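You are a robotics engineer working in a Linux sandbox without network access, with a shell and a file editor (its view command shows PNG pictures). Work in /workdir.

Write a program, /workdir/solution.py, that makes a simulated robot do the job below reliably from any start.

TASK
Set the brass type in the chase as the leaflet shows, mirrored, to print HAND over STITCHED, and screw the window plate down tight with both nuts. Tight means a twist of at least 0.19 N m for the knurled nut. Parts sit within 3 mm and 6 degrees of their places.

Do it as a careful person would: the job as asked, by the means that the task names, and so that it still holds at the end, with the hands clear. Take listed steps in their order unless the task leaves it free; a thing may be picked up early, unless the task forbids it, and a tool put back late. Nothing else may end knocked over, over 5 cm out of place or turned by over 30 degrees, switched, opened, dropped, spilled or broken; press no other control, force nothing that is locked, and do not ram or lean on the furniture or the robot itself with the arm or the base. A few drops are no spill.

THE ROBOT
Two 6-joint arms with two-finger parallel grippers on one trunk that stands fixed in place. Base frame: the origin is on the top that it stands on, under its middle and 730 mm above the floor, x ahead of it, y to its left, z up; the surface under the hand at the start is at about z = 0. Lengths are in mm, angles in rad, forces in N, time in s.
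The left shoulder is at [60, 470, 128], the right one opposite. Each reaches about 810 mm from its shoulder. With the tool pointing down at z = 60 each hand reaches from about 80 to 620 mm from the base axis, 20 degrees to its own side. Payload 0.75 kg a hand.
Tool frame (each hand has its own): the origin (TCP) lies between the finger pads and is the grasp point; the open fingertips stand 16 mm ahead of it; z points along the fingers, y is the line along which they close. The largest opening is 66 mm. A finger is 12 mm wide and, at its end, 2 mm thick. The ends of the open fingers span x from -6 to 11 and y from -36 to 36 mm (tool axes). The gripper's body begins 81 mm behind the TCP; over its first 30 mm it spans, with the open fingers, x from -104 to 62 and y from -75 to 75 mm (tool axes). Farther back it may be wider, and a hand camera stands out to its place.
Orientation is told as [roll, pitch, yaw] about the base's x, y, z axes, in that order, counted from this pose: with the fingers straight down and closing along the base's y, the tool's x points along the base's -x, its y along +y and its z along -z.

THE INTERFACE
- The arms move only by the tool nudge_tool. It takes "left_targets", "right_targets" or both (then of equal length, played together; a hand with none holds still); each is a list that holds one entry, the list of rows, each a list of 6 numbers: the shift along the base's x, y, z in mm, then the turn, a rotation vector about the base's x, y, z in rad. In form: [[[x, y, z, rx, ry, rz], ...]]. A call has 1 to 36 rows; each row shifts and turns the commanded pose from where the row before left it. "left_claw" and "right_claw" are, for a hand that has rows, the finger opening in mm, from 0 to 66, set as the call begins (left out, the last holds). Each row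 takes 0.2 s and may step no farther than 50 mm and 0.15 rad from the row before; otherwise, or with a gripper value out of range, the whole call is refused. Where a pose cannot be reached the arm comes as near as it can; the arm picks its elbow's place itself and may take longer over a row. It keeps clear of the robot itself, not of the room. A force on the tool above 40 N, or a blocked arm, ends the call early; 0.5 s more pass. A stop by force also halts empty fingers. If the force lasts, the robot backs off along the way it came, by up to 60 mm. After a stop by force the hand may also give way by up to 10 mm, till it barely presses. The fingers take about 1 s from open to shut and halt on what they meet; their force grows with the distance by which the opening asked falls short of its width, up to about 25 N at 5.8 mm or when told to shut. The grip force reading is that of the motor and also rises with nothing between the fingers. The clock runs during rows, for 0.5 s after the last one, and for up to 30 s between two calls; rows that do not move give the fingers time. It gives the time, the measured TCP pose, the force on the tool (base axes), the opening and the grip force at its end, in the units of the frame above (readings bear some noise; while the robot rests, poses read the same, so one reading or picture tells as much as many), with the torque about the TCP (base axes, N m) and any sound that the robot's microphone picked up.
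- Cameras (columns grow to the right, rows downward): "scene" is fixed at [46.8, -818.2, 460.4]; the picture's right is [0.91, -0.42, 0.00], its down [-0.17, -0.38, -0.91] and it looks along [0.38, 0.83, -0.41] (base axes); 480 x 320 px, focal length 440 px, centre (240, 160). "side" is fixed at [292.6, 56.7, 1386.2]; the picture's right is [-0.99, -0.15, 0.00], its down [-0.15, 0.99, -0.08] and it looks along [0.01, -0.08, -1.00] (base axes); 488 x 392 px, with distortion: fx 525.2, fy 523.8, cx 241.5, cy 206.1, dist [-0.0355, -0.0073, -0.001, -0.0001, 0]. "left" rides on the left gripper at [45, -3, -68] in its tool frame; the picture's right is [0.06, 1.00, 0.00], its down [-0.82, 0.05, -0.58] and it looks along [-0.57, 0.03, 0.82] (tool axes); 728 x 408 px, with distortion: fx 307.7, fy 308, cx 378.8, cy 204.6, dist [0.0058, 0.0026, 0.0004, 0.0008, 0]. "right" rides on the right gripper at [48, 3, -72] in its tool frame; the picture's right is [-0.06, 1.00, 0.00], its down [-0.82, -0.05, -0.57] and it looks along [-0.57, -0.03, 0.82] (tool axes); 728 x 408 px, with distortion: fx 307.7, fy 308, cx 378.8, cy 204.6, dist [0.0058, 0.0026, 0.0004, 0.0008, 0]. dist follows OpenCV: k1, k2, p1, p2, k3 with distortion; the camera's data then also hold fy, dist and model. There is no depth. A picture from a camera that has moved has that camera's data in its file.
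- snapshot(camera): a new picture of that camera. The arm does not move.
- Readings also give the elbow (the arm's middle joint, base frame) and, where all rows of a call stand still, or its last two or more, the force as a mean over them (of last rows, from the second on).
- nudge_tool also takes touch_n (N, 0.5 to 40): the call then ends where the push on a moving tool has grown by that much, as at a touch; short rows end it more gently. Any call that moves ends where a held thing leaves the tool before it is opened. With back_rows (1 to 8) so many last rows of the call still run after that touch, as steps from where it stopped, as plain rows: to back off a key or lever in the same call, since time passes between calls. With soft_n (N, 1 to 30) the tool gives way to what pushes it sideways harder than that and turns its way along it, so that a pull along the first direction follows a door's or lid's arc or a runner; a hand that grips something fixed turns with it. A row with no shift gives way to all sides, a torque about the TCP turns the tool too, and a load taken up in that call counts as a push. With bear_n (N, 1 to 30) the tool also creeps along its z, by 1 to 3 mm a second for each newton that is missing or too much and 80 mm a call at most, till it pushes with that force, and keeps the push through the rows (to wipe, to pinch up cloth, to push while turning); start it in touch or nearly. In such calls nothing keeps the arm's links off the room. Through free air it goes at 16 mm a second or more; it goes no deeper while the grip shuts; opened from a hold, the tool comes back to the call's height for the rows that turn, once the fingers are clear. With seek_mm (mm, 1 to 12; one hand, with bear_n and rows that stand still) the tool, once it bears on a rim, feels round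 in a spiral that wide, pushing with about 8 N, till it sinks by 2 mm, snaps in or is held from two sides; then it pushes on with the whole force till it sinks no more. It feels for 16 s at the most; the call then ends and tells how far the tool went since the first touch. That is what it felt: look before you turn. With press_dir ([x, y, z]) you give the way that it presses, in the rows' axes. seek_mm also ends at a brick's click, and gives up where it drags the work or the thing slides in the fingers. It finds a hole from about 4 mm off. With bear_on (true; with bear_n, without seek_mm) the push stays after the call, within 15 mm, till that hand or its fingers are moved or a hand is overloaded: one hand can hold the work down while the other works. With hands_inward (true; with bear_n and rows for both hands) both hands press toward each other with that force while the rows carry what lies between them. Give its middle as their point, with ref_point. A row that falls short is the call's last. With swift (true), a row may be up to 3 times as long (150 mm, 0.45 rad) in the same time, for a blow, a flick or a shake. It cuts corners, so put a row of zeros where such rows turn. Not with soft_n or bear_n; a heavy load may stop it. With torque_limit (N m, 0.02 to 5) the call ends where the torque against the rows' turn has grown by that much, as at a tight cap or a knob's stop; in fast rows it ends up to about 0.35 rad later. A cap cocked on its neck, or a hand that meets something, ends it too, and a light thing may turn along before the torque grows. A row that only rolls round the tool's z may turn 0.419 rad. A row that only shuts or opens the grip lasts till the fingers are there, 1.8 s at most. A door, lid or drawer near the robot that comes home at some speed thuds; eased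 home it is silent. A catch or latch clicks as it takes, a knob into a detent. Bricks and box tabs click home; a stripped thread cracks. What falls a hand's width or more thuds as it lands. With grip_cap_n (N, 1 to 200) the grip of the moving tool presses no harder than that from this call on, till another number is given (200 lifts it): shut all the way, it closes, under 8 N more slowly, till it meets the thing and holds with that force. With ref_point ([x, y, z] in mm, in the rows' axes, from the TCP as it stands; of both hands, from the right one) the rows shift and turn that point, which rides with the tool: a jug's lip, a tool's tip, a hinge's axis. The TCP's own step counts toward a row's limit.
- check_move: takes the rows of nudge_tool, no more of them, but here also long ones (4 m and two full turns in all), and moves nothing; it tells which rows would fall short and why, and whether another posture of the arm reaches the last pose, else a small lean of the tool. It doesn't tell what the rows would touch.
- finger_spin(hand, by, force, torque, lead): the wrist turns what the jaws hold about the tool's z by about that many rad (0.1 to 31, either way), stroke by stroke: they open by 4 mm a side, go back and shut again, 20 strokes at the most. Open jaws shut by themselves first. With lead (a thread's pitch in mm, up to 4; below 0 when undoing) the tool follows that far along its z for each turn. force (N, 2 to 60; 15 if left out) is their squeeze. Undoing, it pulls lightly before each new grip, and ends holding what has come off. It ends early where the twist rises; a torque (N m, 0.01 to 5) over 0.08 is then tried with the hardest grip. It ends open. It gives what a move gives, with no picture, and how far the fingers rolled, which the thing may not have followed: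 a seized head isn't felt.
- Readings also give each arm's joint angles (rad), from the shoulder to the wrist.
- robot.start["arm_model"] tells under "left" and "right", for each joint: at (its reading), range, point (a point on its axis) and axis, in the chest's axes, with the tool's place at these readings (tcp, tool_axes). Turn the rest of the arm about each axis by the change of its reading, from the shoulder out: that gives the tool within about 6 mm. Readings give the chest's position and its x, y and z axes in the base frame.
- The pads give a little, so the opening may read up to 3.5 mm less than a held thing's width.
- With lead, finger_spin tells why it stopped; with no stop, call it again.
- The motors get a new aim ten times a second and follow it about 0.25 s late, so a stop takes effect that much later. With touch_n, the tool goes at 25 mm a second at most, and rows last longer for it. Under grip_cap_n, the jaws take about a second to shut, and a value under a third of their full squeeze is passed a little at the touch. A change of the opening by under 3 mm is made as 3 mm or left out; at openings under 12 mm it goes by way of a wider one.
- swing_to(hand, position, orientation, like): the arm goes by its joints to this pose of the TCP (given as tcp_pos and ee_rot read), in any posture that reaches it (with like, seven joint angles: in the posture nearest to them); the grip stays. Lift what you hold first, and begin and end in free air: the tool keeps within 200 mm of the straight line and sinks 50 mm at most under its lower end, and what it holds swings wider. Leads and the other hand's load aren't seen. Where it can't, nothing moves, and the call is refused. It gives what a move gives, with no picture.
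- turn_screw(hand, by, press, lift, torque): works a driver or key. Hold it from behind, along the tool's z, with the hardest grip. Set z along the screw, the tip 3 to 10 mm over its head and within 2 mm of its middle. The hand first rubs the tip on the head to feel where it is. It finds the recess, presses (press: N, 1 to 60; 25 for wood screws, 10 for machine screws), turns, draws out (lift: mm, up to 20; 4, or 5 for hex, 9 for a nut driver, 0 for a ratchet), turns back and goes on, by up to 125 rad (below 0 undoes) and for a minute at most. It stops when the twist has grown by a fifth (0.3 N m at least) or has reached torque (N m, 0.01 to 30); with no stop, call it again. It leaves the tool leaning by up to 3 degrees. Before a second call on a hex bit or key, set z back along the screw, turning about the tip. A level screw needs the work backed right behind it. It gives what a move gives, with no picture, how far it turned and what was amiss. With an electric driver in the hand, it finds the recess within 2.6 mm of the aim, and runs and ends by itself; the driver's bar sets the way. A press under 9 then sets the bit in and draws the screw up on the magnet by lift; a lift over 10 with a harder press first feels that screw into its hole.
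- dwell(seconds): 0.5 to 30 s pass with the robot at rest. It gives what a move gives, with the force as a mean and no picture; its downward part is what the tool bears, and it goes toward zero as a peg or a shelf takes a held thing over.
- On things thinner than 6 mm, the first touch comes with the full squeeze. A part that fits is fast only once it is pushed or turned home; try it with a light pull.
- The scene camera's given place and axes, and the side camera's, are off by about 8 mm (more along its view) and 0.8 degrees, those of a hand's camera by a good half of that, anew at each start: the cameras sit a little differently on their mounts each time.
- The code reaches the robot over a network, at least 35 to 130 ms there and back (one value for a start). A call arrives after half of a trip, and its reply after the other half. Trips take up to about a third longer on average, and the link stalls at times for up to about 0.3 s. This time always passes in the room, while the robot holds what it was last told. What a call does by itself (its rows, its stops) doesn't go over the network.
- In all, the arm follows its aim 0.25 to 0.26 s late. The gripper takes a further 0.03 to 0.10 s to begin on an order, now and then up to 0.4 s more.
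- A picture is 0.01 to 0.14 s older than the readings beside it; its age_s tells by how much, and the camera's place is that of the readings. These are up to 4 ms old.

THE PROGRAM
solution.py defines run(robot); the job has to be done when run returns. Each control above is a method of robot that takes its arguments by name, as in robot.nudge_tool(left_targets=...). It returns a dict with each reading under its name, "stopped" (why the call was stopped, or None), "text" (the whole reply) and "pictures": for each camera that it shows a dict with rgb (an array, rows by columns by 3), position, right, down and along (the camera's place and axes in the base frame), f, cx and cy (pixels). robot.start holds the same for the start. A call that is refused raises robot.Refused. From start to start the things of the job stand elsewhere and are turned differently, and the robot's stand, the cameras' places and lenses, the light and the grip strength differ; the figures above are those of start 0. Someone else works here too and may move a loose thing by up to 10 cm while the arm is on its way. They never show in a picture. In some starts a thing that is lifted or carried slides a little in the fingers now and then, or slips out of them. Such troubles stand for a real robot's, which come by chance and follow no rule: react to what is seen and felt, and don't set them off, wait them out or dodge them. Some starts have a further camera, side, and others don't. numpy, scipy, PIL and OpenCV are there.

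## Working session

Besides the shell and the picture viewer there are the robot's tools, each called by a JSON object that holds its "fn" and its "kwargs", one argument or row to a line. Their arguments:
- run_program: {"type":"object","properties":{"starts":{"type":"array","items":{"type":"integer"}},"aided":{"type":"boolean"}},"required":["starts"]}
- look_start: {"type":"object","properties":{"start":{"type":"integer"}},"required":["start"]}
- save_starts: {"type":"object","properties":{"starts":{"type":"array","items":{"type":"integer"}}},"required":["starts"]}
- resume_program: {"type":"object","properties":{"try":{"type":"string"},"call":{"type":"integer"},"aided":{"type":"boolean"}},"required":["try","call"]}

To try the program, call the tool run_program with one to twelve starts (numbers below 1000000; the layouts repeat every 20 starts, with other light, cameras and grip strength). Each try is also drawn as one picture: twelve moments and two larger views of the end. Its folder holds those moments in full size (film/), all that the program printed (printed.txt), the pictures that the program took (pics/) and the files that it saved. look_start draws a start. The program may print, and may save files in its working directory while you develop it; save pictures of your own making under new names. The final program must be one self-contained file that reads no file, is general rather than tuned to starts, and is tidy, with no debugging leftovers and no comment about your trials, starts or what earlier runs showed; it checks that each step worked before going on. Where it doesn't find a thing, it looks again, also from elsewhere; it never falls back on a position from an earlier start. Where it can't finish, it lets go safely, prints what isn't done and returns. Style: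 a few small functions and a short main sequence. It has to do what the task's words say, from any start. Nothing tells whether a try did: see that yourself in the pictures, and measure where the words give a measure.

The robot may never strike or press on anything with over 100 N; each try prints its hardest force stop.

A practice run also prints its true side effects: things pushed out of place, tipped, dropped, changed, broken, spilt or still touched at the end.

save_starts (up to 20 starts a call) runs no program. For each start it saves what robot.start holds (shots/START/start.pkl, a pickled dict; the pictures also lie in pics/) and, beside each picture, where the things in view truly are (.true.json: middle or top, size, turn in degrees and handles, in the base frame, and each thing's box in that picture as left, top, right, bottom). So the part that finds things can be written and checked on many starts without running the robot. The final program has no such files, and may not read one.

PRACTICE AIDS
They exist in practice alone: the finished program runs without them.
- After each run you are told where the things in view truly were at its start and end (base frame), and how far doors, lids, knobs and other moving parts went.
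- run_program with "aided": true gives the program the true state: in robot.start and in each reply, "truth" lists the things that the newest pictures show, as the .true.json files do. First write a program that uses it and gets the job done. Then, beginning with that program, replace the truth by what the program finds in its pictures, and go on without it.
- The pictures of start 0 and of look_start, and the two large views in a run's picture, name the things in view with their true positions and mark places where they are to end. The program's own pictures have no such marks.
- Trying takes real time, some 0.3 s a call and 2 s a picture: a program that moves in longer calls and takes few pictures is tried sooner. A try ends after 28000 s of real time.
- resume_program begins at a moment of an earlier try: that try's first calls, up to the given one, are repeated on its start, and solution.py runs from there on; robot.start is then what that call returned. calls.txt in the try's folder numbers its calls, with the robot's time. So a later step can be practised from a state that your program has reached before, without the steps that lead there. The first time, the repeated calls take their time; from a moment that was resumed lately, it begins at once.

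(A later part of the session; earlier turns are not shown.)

```bash
cd /workdir; for s in 4 9; do echo "#### $s"; grep -n "^==\|DROP" runs/046_start$s/trace.txt | tail -4; tail -n 70 runs/046_start$s/trace.txt | cut -c1-170; done
```

```text
#### 4
69:== N 4  t=195 view 62 real 367 cpu 40
73:   DROP 4 mode 0 at [-16.  13.  57.]
94:== D 5  t=339 view 93 real 565 cpu 56
98:   DROP 5 mode 1 at [-1. -3. 46.]
    v110 [-6.  -0.  19.9 -5.7 -0.9  0.4] q 0.85 0.80/343 C [252.6  49.9  22.  -91.9] F [-1  4 16]
   TROUBLE something lies in the way
  ASIDE v111 D [340 140  25 -60] 1.00
   DOUBT count 4
  sight v112 N [271  56  28 -92] 0.00 -> N [276  56  32 -91] 0.92
   VERIFIED 4
  sight v113 _~-0.2 [286  78  28 -89] 0.82 -> None
  sight v114 D [340 140  25 -60] 1.00 -> D [345 143  21 -61] 0.94
  pick left skew 0.0 cost 0.07 direct 1 lean None op 28 x [ 4.9 -8.7 -0.1] z [-0.5 -0.4 10. ]
   held v118 op 13.0 off [-0.7 -0.1 -0.5  0.2  0.3  0.1]
    v119 [-10.   -4.2  43.   -7.2   0.1  -0. ] q 0.62 0.80/318 C [257.   50.4  23.5 -91.5] F [ 0 -1  1]
    v120 [-7.3 -1.3 19.7 -6.1 -0.1  0.2] q 0.65 0.86/392 C [255.3  49.7  23.4 -91.6] F [-1  2 18]
   TROUBLE something lies in the way
    v121 [-8.4 -4.  47.3 -7.   0.1  0. ] q 0.57 0.79/311 C [257.   50.5  23.4 -91.5] F [ 3 -5 -1]
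    v122 [-7.5 -1.6 18.8 -6.3 -0.1  0.4] q 0.72 0.87/396 C [254.7  49.8  23.2 -91.7] F [-2  5 20]
   TROUBLE something lies in the way
    v123 [-9.1 -5.2 44.4 -7.1  0.3 -0. ] q 0.52 0.77/293 C [256.7  50.5  23.2 -91.6] F [ 2 -4 -2]
    v124 [-6.6 -1.1 18.9 -5.9 -0.2  0.2] q 0.74 0.85/386 C [254.8  49.5  23.3 -91.7] F [-2  6 18]
   TROUBLE something lies in the way
  ASIDE v125 D [340 140  25 -60] 1.00
   DOUBT count 4
  sight v126 N [273  56  29 -92] 0.00 -> N [277  52  35 -92] 0.77
   VERIFIED 4
  sight v127 D [340 140  25 -60] 1.00 -> D [346 146  21 -60] 0.94
  pick left skew 0.0 cost 0.07 direct 1 lean None op 28 x [ 5.  -8.6 -0.2] z [-0.5 -0.5 10. ]
   held v131 op 13.0 off [-1.1 -0.1  0.1 -0.1  0.  -0.1]
    v132 [-5.8 -0.7 47.2 -5.8 -0.7  0.2] q 0.66 0.82/351 C [257.3  50.4  23.6 -91.4] F [-3  5 -2]
    v133 [-6.7 -0.6 19.8 -6.2 -0.7  0.4] q 0.79 0.82/377 C [255.1  49.7  23.3 -91.7] F [-1  5 16]
   TROUBLE something lies in the way
    v134 [-9.  -5.1 45.3 -7.2 -0.  -0.2] q 0.60 0.78/304 C [257.1  50.6  23.2 -91.5] F [ 3 -6  0]
    v135 [-7.1 -0.9 19.2 -6.  -0.   0.4] q 0.80 0.84/390 C [255.1  49.4  23.4 -91.7] F [-1  5 24]
   TROUBLE something lies in the way
    v136 [-8.3 -3.8 46.2 -7.2 -0.1 -0.1] q 0.64 0.77/308 C [257.1  50.4  23.4 -91.5] F [ 3 -4 -1]
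    v137 [-8.3 -0.2 18.7 -5.9 -0.   0.3] q 0.87 0.78/358 C [255.2  49.3  23.4 -91.8] F [-3  6 16]
   TROUBLE something lies in the way
  ASIDE v138 D [340 140  25 -60] 1.00
   DOUBT count 4
  sight v139 N [273  56  30 -92] 0.00 -> N [279  58  22 -91] 0.57
  pick left skew 0.0 cost 6.57 direct 1 lean None op 23 x [ 0.2  9.9 -1.4] z [-0.5  1.4  9.9]
   TROUBLE the N block is not where it was
  sight v141 N [279  58  22 -91] 0.57 -> N [270  57  28 -92] 0.61
   VERIFIED 4
  sight v142 ?~-0.1 [274  72  31 157] 0.73 -> None
  sight v143 D [340 140  25 -60] 1.00 -> D [345 146  22 -59] 0.92
  pick left skew 0.0 cost 0.07 direct 1 lean None op 28 x [ 5.1 -8.6 -0.1] z [-0.5 -0.5 10. ]
   held v147 op 13.0 off [-0.1 -0.1 -0.4  0.1  0.2  0.4]
    v148 [-10.6  -4.2  43.8  -6.9   0.3   0. ] q 0.67 0.80/327 C [257.2  50.   23.6 -91.5] F [ 0 -1  1]
    v149 [-6.7 -1.5 19.1 -6.4 -0.3  0.4] q 0.93 0.87/403 C [255.2  49.3  23.7 -91.7] F [-2  3 20]
   TROUBLE something lies in the way
    v150 [-8.6 -5.9 45.  -6.7 -0.1 -0. ] q 0.66 0.82/318 C [257.2  49.9  23.5 -91.6] F [ 4 -5  0]
    v151 [-5.8 -0.8 19.1 -6.  -0.3  0.4] q 0.80 0.87/404 C [255.4  49.1  23.6 -91.7] F [-2  4 21]
   TROUBLE something lies in the way
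    v152 [-9.4 -5.1 45.  -6.8  0.3  0. ] q 0.61 0.81/321 C [257.1  50.2  23.5 -91.5] F [ 2 -6  0]
    v153 [-7.7 -1.1 18.9 -6.2 -0.2  0.4] q 0.82 0.85/393 C [255.2  49.1  23.6 -91.7] F [-2  4 20]
   TROUBLE something lies in the way
  ASIDE v154 D [340 140  25 -60] 1.00
   DOUBT count 4
  sight v155 N [273  55  30 -92] 0.00 -> ?~-0.2 [279  69  36 -92] 0.88
  sight v156 ?~-0.2 [279  69  36 -92] 0.88 -> ?~-0.2 [276  60  39 -92] 0.90
  pick left skew 0.0 cost 2.72 direct 1 lean None op 24 x [-8.5  0.4 -5.3] z [-5.3  0.2  8.5]
   TROUBLE the hand does not get to the block
  sight v163 ?~-0.2 [276  60  39 -92] 0.90 -> ?~-0.2 [277  60  39 -93] 0.91
  pick left skew 0.0 cost 4.52 direct 1 lean None op 24 x [-8.5  0.4 -5.3] z [-5.3  0.3  8.5]
   TROUBLE the hand does not get to the block
  sight v170 ?~-0.2 [277  60  39 -93] 0.91 -> ?~-1.0 [281  68  28 -93] 0.79
  pick left skew 0.0 cost 7.53 direct 1 lean None op 28 x [ 9.6 -0.4 -2.7] z [ 2.7 -0.6  9.6]
END the N block could not be put in 4
RESULT count 4 drops 3
   TROUBLE None
END t=684 calls 414 views 175 real 1119 cpu 121 mem 326
#### 9
114:== S 8  t=426 view 108 real 699 cpu 62
118:   DROP 8 mode 0 at [ 19. -12.  57.]
151:== T 9  t=675 view 153 real 1053 cpu 109
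155:   DROP 9 mode 2 at [-13.   0.  30.]
   TROUBLE something lies in the way
  ASIDE v172 T [320  20  25 -91] 1.00
   DOUBT count 8
  sight v173 S [228   5  36 -89] 0.00 -> None
  sight v174 ? [228  35  37 -89] 0.00 -> T [229  24  36 -88] 0.75
  sight v175 S [229  10  35 -88] 0.79 -> S [229  10  37 -88] 0.81
   VERIFIED 8
  sight v176 T [328  33  31 -90] 0.91 -> T [332  18  25 -92] 0.88
  pick left skew 0.0 cost 0.03 direct 1 lean None op 28 x [ -0.3 -10.   -0.1] z [-0.2 -0.1 10. ]
   held v179 op 13.0 off [-0.1 -0.  -0.3  0.1 -0.1  0.2]
    v180 [-20.7 -13.1  47.8  -4.1   1.2   2.8] q 0.78 0.81/340 C [254.3  50.4  30.6 -91.2] F [ 3 -6 -1]
    v181 [-4.8 -0.8 23.1 -6.3 -0.8 -0.1] q 0.61 0.72/262 C [253.9  50.4  30.9 -91.2] F [ 0  6 21]
   TROUBLE something lies in the way
    v182 [-10.4  -0.9  52.2  -6.9  -0.8   0.5] q 0.72 0.81/358 C [254.2  50.8  31.  -91.1] F [-1  0 -2]
    v183 [-5.6 -1.2 23.1 -6.  -1.2  0.2] q 0.69 0.71/248 C [254.   50.   31.1 -91.2] F [ 0  5 29]
   TROUBLE something lies in the way
    v184 [-11.5  -2.9  46.   -6.8   0.2  -0.1] q 0.60 0.76/330 C [254.4  50.6  31.1 -91.1] F [ 3 -7 -1]
    v185 [-5.9  0.2 23.  -6.3 -1.4  0.1] q 0.68 0.71/249 C [253.9  50.1  31.  -91.2] F [ 2  4 26]
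   TROUBLE something lies in the way
  ASIDE v186 T [340  20  25 -60] 1.00
   DOUBT count 8
  sight v187 S [235  -2  34 -91] 0.00 -> S [230  10  35 -88] 0.84
   VERIFIED 8
  sight v188 T [340  20  25 -60] 1.00 -> T [347  26  25 -59] 0.93
  pick left skew 0.0 cost 0.29 direct 1 lean None op 28 x [ 5.1 -8.6 -0. ] z [-0.2 -0.2 10. ]
   held v192 op 13.0 off [-0.6  0.   1.  -0.1 -0.4 -0. ]
    v193 [-19.5 -13.1  46.1  -4.3   1.2   2.6] q 0.81 0.80/331 C [254.6  50.2  30.8 -91.2] F [ 3 -7  0]
    v194 [-5.  -0.1 22.6 -6.4 -0.8  0. ] q 0.67 0.74/268 C [254.   50.3  31.  -91.1] F [ 0  3 21]
    v195 [-4.8  0.3 21.6 -5.6 -1.9 -0.1] q 0.77 0.71/249 C [254.   50.   31.1 -91.2] F [ 2  3 24]
   TROUBLE something lies in the way
    v196 [-10.   -3.7  46.1  -6.7  -0.1  -0.1] q 0.72 0.75/327 C [254.2  50.3  31.  -91.2] F [ 3 -8  0]
    v197 [-8.2 -0.7 22.2 -6.6 -0.5  0.3] q 0.78 0.74/268 C [253.8  50.   31.  -91.2] F [-2  9 16]
   TROUBLE something lies in the way
    v198 [-9.9 -4.2 45.  -7.  -0.  -0.2] q 0.71 0.78/338 C [254.3  50.3  30.9 -91.1] F [ 2 -5 -1]
    v199 [-7.3 -0.5 22.4 -6.5 -0.9  0.1] q 0.70 0.73/264 C [253.7  49.5  31.2 -91.1] F [-2 12 20]
   TROUBLE something lies in the way
  ASIDE v200 T [340  20  25 -60] 1.00
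   DOUBT count 8
  sight v201 S [235  -3  35 -91] 0.00 -> S [229   9  35 -88] 0.83
   VERIFIED 8
  sight v202 T [340  20  25 -60] 1.00 -> T [347  26  26 -60] 0.91
  pick left skew 0.0 cost 0.21 direct 1 lean None op 28 x [ 5.  -8.6 -0. ] z [-0.3 -0.2 10. ]
   held v205 op 13.0 off [-1.6 -0.  -3.   0.   0.2  0.1]
    v206 [-18.9 -11.9  45.1  -4.2   1.2   2.7] q 0.79 0.80/329 C [254.5  50.2  30.7 -91.2] F [ 2 -7  0]
    v207 [-11.4  -0.8  26.   -6.7   3.7   0.3] q 0.63 0.74/263 C [253.8  49.6  30.9 -91.2] F [ 0  5 21]
   TROUBLE something lies in the way
  ASIDE v208 T [340  20  25 -60] 1.00
   DOUBT count 8
  sight v209 S [235  -3  34 -91] 0.00 -> S [229   9  36 -89] 0.83
   VERIFIED 8
  sight v210 T [340  20  25 -60] 1.00 -> T [345  24  25 -60] 0.95
  pick left skew 0.0 cost 0.06 direct 1 lean None op 28 x [ 5.1 -8.6 -0. ] z [-0.2 -0.1 10. ]
   held v215 op 13.0 off [-0.8  0.   0.4  0.1 -0.1 -0.1]
    v216 [-9.2 -4.1 41.6 -8.2 -0.1 -0. ] q 0.58 0.78/343 C [254.2  50.3  30.8 -91.1] F [ 3 -7  0]
    v217 [-3.6  0.1 23.2 -6.3 -0.8 -0.2] q 0.68 0.75/277 C [254.   49.8  31.1 -91.1] F [-3 10 18]
   TROUBLE something lies in the way
    v218 [-9.8 -1.9 50.  -6.   1.5  0.2] q 0.71 0.78/343 C [254.2  50.2  30.9 -91.1] F [ 3 -6 -1]
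    v219 [-5.8 -0.8 22.9 -6.6 -1.3  0.6] q 0.71 0.74/268 C [253.8  49.4  30.8 -91.2] F [-2  6 20]
   TROUBLE something lies in the way
    v220 [-11.4  -3.   44.9  -6.9  -0.8   0.2] q 0.63 0.78/343 C [254.1  49.9  30.7 -91.2] F [ 4 -6 -1]
    v221 [-6.8 -1.1 22.6 -6.2 -1.1 -0.2] q 0.68 0.73/263 C [254.   49.2  30.9 -91.2] F [-3 11 21]
   TROUBLE something lies in the way
  ASIDE v222 T [340  20  25 -60] 1.00
   DOUBT count 8
  sight v223 S [235  -3  34 -91] 0.00 -> S [230   9  35 -88] 0.84
   VERIFIED 8
END the T block could not be put in 9
RESULT count 9 drops 3
   TROUBLE None
END t=1051 calls 558 views 224 real 1634 cpu 158 mem 334
```

```bash
cd /workdir && awk '/^== S 8/,0' runs/046_start0/trace.txt | grep -v "^    v[0-9]" | cut -c1-150 | head -120
```

```text
== S 8  t=656 view 157 real 1034 cpu 82
  sight v157 S [ 287 -244   25   60] 0.84 -> S [ 291 -242   24   61] 0.92
  pick right skew 0.0 cost 0.13 direct 1 lean None op 28 x [4.8 8.8 0.1] z [-0.  -0.1 10. ]
   held v161 op 13.0 off [ 0.8 -0.1  1.   0.5  0.  -0.1]
   DROP 8 mode 1 at [-7. -7. 46.]
   TROUBLE dropped
   DOUBT count 7
  sight v162 _ [354  -4  40 -92] 0.00 -> _ [353  -2  39 -93] 0.96
   VERIFIED 7
  sight v163 S [314 -99  25 -92] 0.00 -> _~-0.1 [319 -90  33 -40] 0.72
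  sight v164 _~-0.1 [319 -90  33 -40] 0.72 -> ?~-1.0 [320 -93  37 -39] 0.82
  pick right skew 0.0 cost 3.51 direct 1 lean None op 28 x [ 6.   7.5 -2.5] z [1.6 2.  9.7]
   held v167 op 13.9 off [ 4.8 -0.6 -1.4 -0.1  1.6 -0.2]
  ASIDE v169 ?~0.0 [ 360 -240   25  -60] 1.00
  sight v170 ?~0.0 [ 360 -240   25  -60] 1.00 -> S [ 347 -241   29  -60] 0.91
  sight v171 S [ 347 -241   29  -60] 0.91 -> S [ 346 -242   25  -59] 0.95
  pick right skew 0.0 cost 0.22 direct 1 lean None op 28 x [ 5.1 -8.6  0. ] z [ 0.3  0.2 10. ]
   held v174 op 13.0 off [ 1.4 -0.1 -0.2  0.7  0.2  0.6]
   IN PLACE True [ 0.  -0.2  0.7 -0.  -0.8 -0.1] q 0.77/108
== T 9  t=772 view 179 real 1208 cpu 99
  sight v179 T [ 385 -348   23  -79] 0.81 -> T [ 381 -345   25  -80] 0.90
  pick right skew 0.0 cost 0.22 direct 1 lean None op 28 x [ 1.8 -9.8  0.1] z [ 0.3  0.2 10. ]
   held v182 op 13.0 off [ 0.4 -0.  -0.8  0.2 -0.3 -0.4]
   DROP 9 mode 0 at [-29. -19.  65.]
   TROUBLE dropped
   DOUBT count 8
  sight v183 S [ 317 -116   37  -90] 0.00 -> S [ 318 -114   37  -89] 0.76
   VERIFIED 8
  sight v184 T [ 381 -411   21   31] 0.76 -> T [ 381 -405   25   32] 0.87
  pick right skew 0.0 cost 0.14 direct 1 lean None op 28 x [ 8.5  5.2 -0. ] z [ 0.1 -0.1 10. ]
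   held v187 op 13.0 off [-0.8  0.1 -1.1 -0.2 -0.1 -0.1]
   IN PLACE True [ 0.3 -0.3  0.2 -0.7 -0.9  0.1] q 0.82/119
== I 10  t=826 view 192 real 1285 cpu 105
  sight v192 I [ 401  163   21 -124] 0.94 -> I [ 396  155   30 -125] 0.98
  pick left skew 0.0 cost 0.56 direct 1 lean None op 28 x [-5.3 -7.6  3.8] z [2.3 3.  9.2]
   held v195 op 13.0 off [ 1.8 -0.1 -0.  -0.2 -0.  -0.3]
   DROP 10 mode 2 at [-14.   3.  30.]
   TROUBLE dropped
   DOUBT count 9
  sight v196 T [ 317 -101   37  -90] 0.00 -> T [ 318 -101   41  -89] 0.71
  pick right skew 0.0 cost 0.31 direct 1 lean None op 28 x [-0.1 10.  -0.1] z [-0.1  0.1 10. ]
   TROUBLE the T block is not where it was
  sight v199 T [ 318 -101   41  -89] 0.71 -> T [ 317 -101   38  -89] 0.83
   VERIFIED 9
  sight v200 I [317 -79  36  91] 0.83 -> I [318 -78  38  91] 0.78
  pick right skew 0.0 cost 0.46 direct 1 lean None op 28 x [  0.2 -10.    0.2] z [ 0.4  0.2 10. ]
   held v205 op 13.0 off [ 0.1 -0.1  0.7  0.8 -0.5 -0.4]
   IN PLACE True [-0.5 -0.2  0.2 -0.5 -0.7 -0.1] q 0.73/109
== T 11  t=910 view 210 real 1398 cpu 117
  sight v210 ?~-0.1 [282 -73  26 -61] 0.79 -> ?~-0.2 [287 -72  25 -62] 0.88
  sight v211 ?~-0.2 [287 -72  25 -62] 0.88 -> ?~-0.1 [287 -72  25 -63] 0.89
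  pick right skew 0.5 cost 5.92 direct 1 lean None op 38 x [-8.5  0.2 -5.3] z [-5.3  0.3  8.5]
   held v214 op 14.2 off [-4.4 -0.2  4.8  1.9  4.5  0.2]
  ASIDE v216 ? [ 420 -120   25  178] 1.00
  sight v217 ? [ 420 -120   25  178] 1.00 -> T [ 414 -125   27  179] 0.90
  pick right skew 0.0 cost 0.24 direct 1 lean None op 28 x [10.  -0.1 -0. ] z [ 0.   0.2 10. ]
   held v220 op 13.0 off [-0.5 -0.1 -0.5  0.3 -0.3 -0.6]
   DROP 11 mode 2 at [-3. -3. 30.]
   TROUBLE dropped
   DOUBT count 10
  sight v221 I [318 -86  37 -90] 0.00 -> I [319 -91  40 -90] 0.54
  pick right skew 0.0 cost 0.27 direct 1 lean None op 28 x [-0.1 10.  -0. ] z [ 0.  0. 10.]
   held v225 op 13.3 off [ 0.7  0.   0.8 -0.2  0.7 -0.5]
   TROUBLE something lies in the way
   IN PLACE True [ 1.  -0.1 -0.2 -0.4 -0.7  0.2] q 0.85/102
   VERIFIED 10
  sight v234 ?~0.1 [324 -50  36  25] 0.74 -> ?~-0.1 [323 -38  39 125] 0.80
  sight v235 ?~-0.1 [323 -38  39 125] 0.80 -> ?~-0.2 [319 -31  41 121] 0.89
  pick left skew 0.0 cost 7.87 direct 1 lean None op 28 x [ 7.2  4.4 -5.3] z [4.5 2.8 8.5]
   held v238 op 14.2 off [ 0.8 -0.8 -0.7  2.2  8.8  1.1]
  ASIDE v239 ? [ 440 -140   25   27] 1.00
  sight v240 ? [ 440 -140   25   27] 1.00 -> T [ 434 -146   26 -148] 0.88
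  pick right skew 0.0 cost 0.21 direct 1 lean None op 28 x [ 8.5  5.3 -0. ] z [ 0.  0. 10.]
   held v243 op 13.0 off [ 0.3  0.  -0.6 -0.1  0.2 -0.3]
   TROUBLE something lies in the way
  ASIDE v249 T [ 440 -120   25 -150] 1.00
   DOUBT count 10
  sight v250 I [320 -84  38 -89] 0.00 -> I [319 -86  39 -90] 0.63
   VERIFIED 10
  sight v251 T [ 440 -120   25 -150] 1.00 -> T [ 440 -118   26 -149] 0.91
  pick right skew 0.0 cost 0.21 direct 1 lean None op 28 x [8.6 5.1 0. ] z [-0. -0. 10.]
   held v254 op 13.0 off [ 0.1 -0.1 -1.1  0.2 -0.1 -0.3]
  ASIDE v259 T [ 260 -200   25 -120] 1.00
   DOUBT count 10
  sight v260 I [320 -83  38 -90] 0.00 -> I [319 -87  40 -90] 0.56
   VERIFIED 10
  sight v261 T [ 260 -200   25 -120] 1.00 -> T [ 254 -195   25 -119] 0.91
  pick right skew 0.0 cost 0.22 direct 1 lean None op 28 x [4.9 8.7 0. ] z [ 0.  -0.1 10. ]
   held v264 op 13.0 off [ 0.  -0.  -1.  -0.1 -0.5  0. ]
  ASIDE v274 T [ 260 -200   25 -121] 1.00
   DOUBT count 10
  sight v275 I [320 -85  37 -90] 0.00 -> I [319 -87  38 -90] 0.51
   VERIFIED 10
  sight v276 T [ 260 -200   25 -121] 1.00 -> T [ 259 -197   25 -120] 0.86
  pick right skew 0.0 cost 0.21 direct 1 lean None op 28 x [5.  8.7 0. ] z [ 0.  -0.1 10. ]
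   held v279 op 13.0 off [ 0.2 -0.1 -1.1 -0.2 -0.8  0. ]
  ASIDE v291 T [ 320 -220   25 -150] 1.00
   DOUBT count 10
  sight v292 I [320 -85  38 -90] 0.00 -> I [319 -87  39 -90] 0.51
   VERIFIED 10
  sight v293 T [ 320 -220   25 -150] 1.00 -> T [ 321 -220   26 -151] 0.90
  pick right skew 0.0 cost 0.21 direct 1 lean None op 28 x [ 8.7  4.9 -0. ] z [ 0. -0. 10.]
   held v296 op 13.0 off [ 0.6 -0.1 -1.8  0.4 -0.4  0. ]
   IN PLACE True [ 0.3 -0.3  1.4 -0.3 -0.3  0.4] q 0.64/75
== C 12  t=1334 view 302 real 2121 cpu 175
  sight v302 C [416 288  25 152] 0.87 -> C [422 288  28 152] 0.86
  pick left skew 0.0 cost 0.68 direct 1 lean None op 28 x [ 8.6 -4.6 -2. ] z [ 1.9 -0.7  9.8]
   held v305 op 13.0 off [-0.7 -0.1 -1.9 -0.1  0.2  0.3]
   DROP 12 mode 2 at [-5.  4. 30.]
   TROUBLE dropped
   DOUBT count 11
  sight v306 T [319 -70  38 -90] 0.00 -> T [319 -71  41 -90] 0.74
  pick right skew 0.0 cost 0.39 direct 1 lean None op 28 x [-0.  10.  -0.1] z [-0.1  0.1 10. ]
   TROUBLE the T block is not where it was
  sight v310 T [319 -71  41 -90] 0.74 -> T [318 -72  37 -89] 0.84
   VERIFIED 11
  sight v311 ?~-0.1 [320 -51  35 -91] 0.79 -> ?~-0.2 [324 -49  37 -95] 0.94
  sight v312 ?~-0.2 [324 -49  37 -95] 0.94 -> ?~-0.0 [319 -49  36 -91] 0.85
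  pick right skew 0.0 cost 5.69 direct 0 lean 0.0 op 37 x [ -0.2 -10.    0. ] z [ 0. -0. 10.]
   TROUBLE the block is not where it was
```

View /workdir/runs/046_start0/film.png

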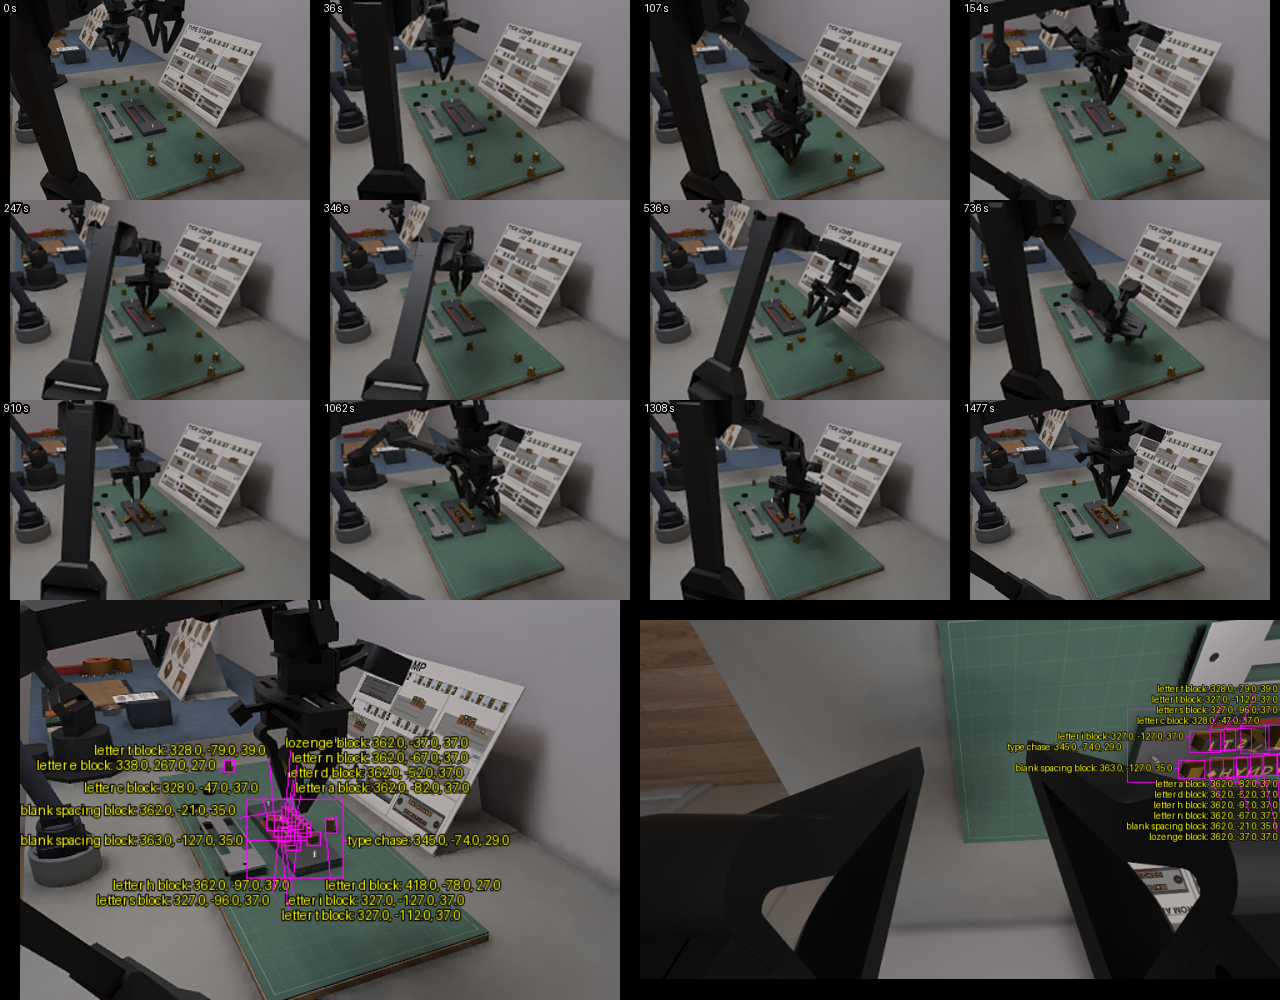

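```bash
cd /workdir && cat v2.py | head -30; ./py v2.py 046_start0 "178 183 191 196 199 200 205 206 207 208 209 221" 3 300 0.9 150 600
```

```text
from dev import *
import sys
V=Views(sys.argv[1]); idx=eval(sys.argv[2]); cols=int(sys.argv[3]); y1=int(sys.argv[4]) if len(sys.argv)>4 else 408; sc=float(sys.argv[5]) if len(sys.argv)>5 else 1
x0,x1=(int(sys.argv[6]),int(sys.argv[7])) if len(sys.argv)>6 else (0,728)
sheet([label(cv2.resize(show(V[i].rgb)[:y1,x0:x1],None,fx=sc,fy=sc,interpolation=cv2.INTER_AREA if sc<1 else cv2.INTER_CUBIC),f'{i} {V.L[i]["tag"]}') for i in idx],cols)Traceback (most recent call last):
  File "/workdir/v2.py", line 3, in <module>
    V=Views(sys.argv[1]); idx=eval(sys.argv[2]); cols=int(sys.argv[3]); y1=int(sys.argv[4]) if len(sys.argv)>4 else 408; sc=float(sys.argv[5]) if len(sys.argv)>5 else 1
                              ~~~~^^^^^^^^^^^^^
  File "<string>", line 1
    178 183 191 196 199 200 205 206 207 208 209 221
        ^^^
SyntaxError: invalid syntax
```

View /workdir/view/a.png

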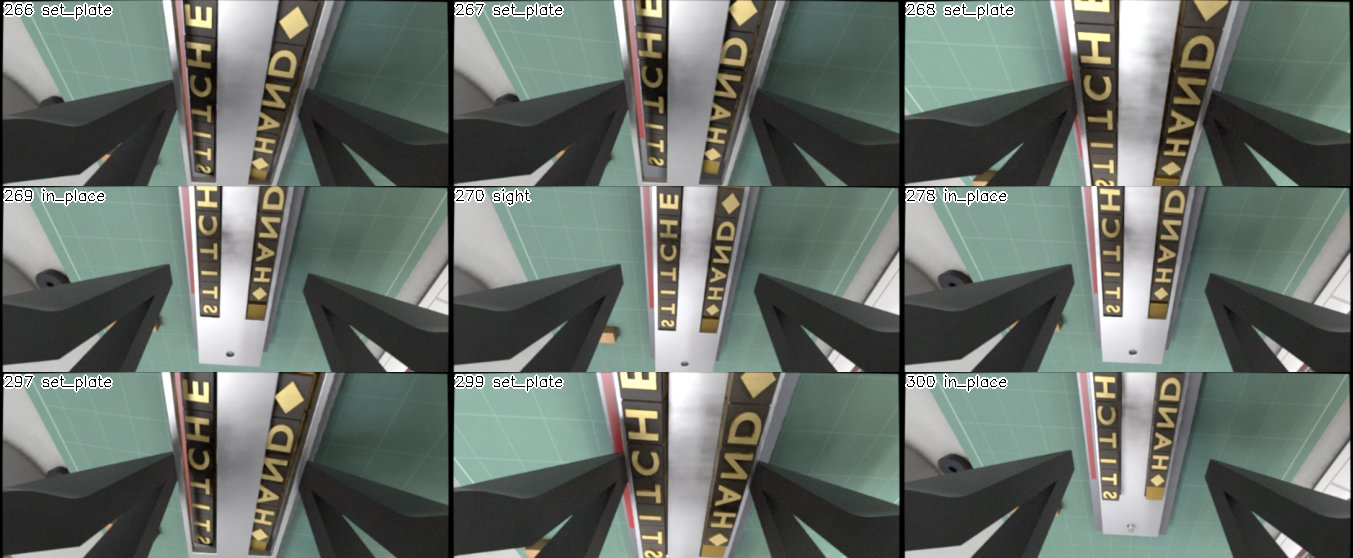

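```bash
cd /workdir && ./py v2.py 046_start0 "178,183,191,196,199,200,205,206,207,208,209,221" 3 300 0.9 150 600
```

```text
(no output)
```

View /workdir/view/a.png

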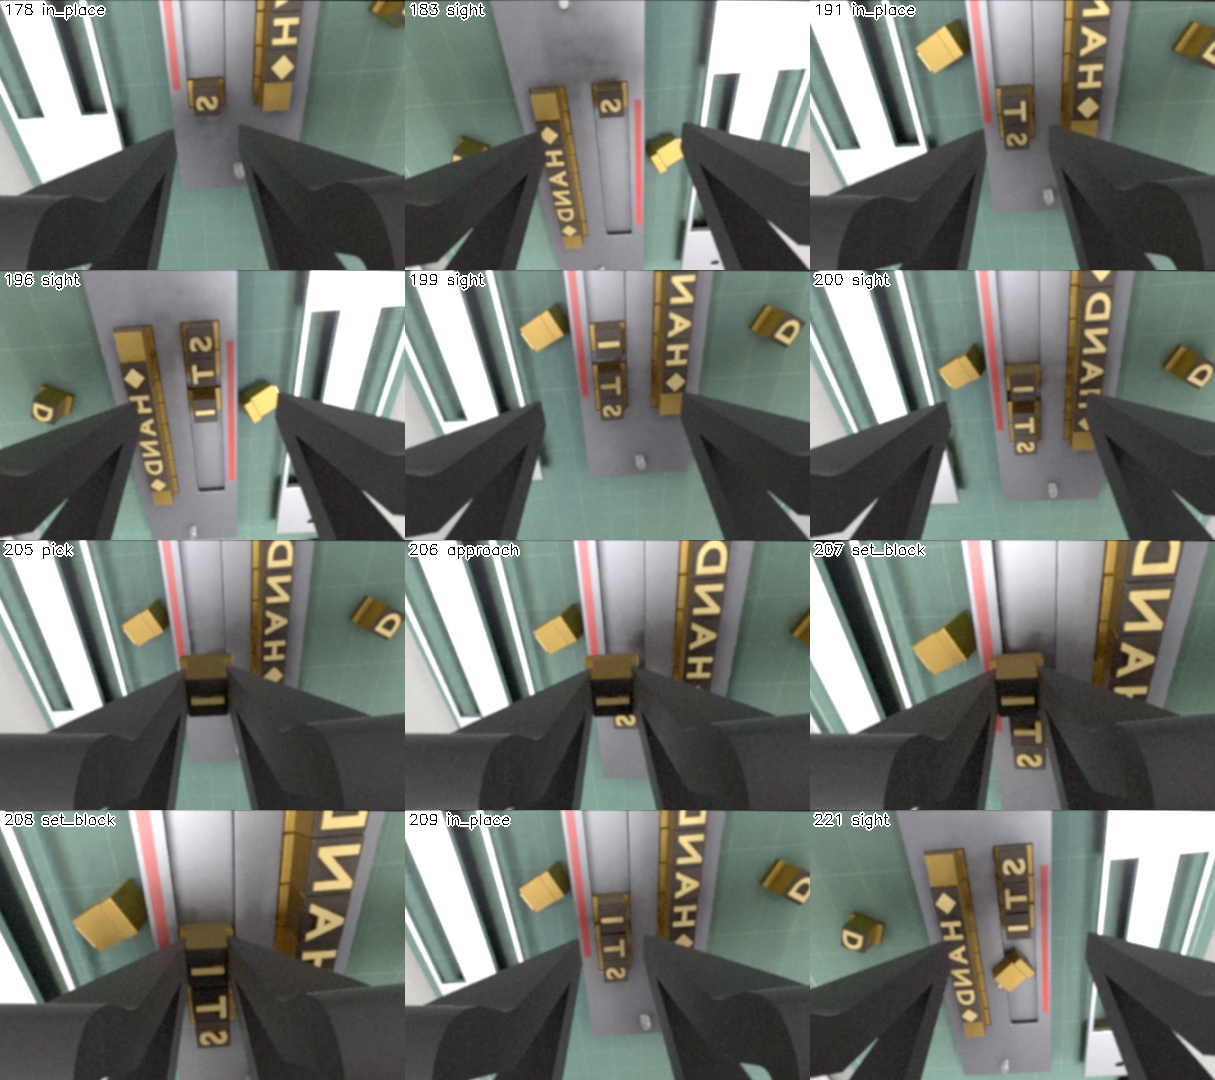

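```bash
cd /workdir && ./py v2.py 046_start0 "range(222,234)" 3 300 0.9 150 600; grep -n "v22[0-9]\|v23[0-3]" runs/046_start0/trace.txt | cut -c1-160
```

```text
224:   held v220 op 13.0 off [-0.5 -0.1 -0.5  0.3 -0.3 -0.6]
228:  sight v221 I [318 -86  37 -90] 0.00 -> I [319 -91  40 -90] 0.54
230:   held v225 op 13.3 off [ 0.7  0.   0.8 -0.2  0.7 -0.5]
231:    v226 [-12.1  -3.1  43.   -5.9   0.2   0. ] q 0.29 0.68/289 C [335.2 -62.4  32.5 -89.4] F [-4 -6 -2]
232:    v227 [-11.   -4.2  23.6  -6.1   1.9   0.2] q 0.33 0.68/273 C [335.6 -62.   32.  -89.4] F [ 0  5 20]
234:    v228 [-10.   -3.9  45.2  -6.9   0.4   0. ] q 0.30 0.66/282 C [335.3 -62.5  32.6 -89.4] F [ 0  1 -4]
235:    v229 [-5.5 -3.1 17.1 -6.4  0.5  0.2] q 0.43 0.63/239 C [335.8 -62.4  31.6 -89.5] F [ 0 -3 14]
236:    v230 [-3.9 -3.4  5.4 -6.9 -0.  -0. ] q 0.32 0.59/210 C [336.3 -61.7  32.4 -89.4] F [ 3  0 15]
237:    v231 [-6.4 -4.8  9.4 -6.7  0.3 -0.2] q 0.32 0.62/227 C [336.5 -62.1  32.  -89.4] F [ 4  6 -1]
238:    v232 [-0.6  0.2  0.9  0.2  0.7  0.2] q 0.26 0.63/214 C [336.6 -62.3  31.8 -89.5] F [4 5 1]
239:    v233 None q 0.00 0.65/392 C [335.3 -62.9  32.  -89.6] F [ 0  0 -3]
```

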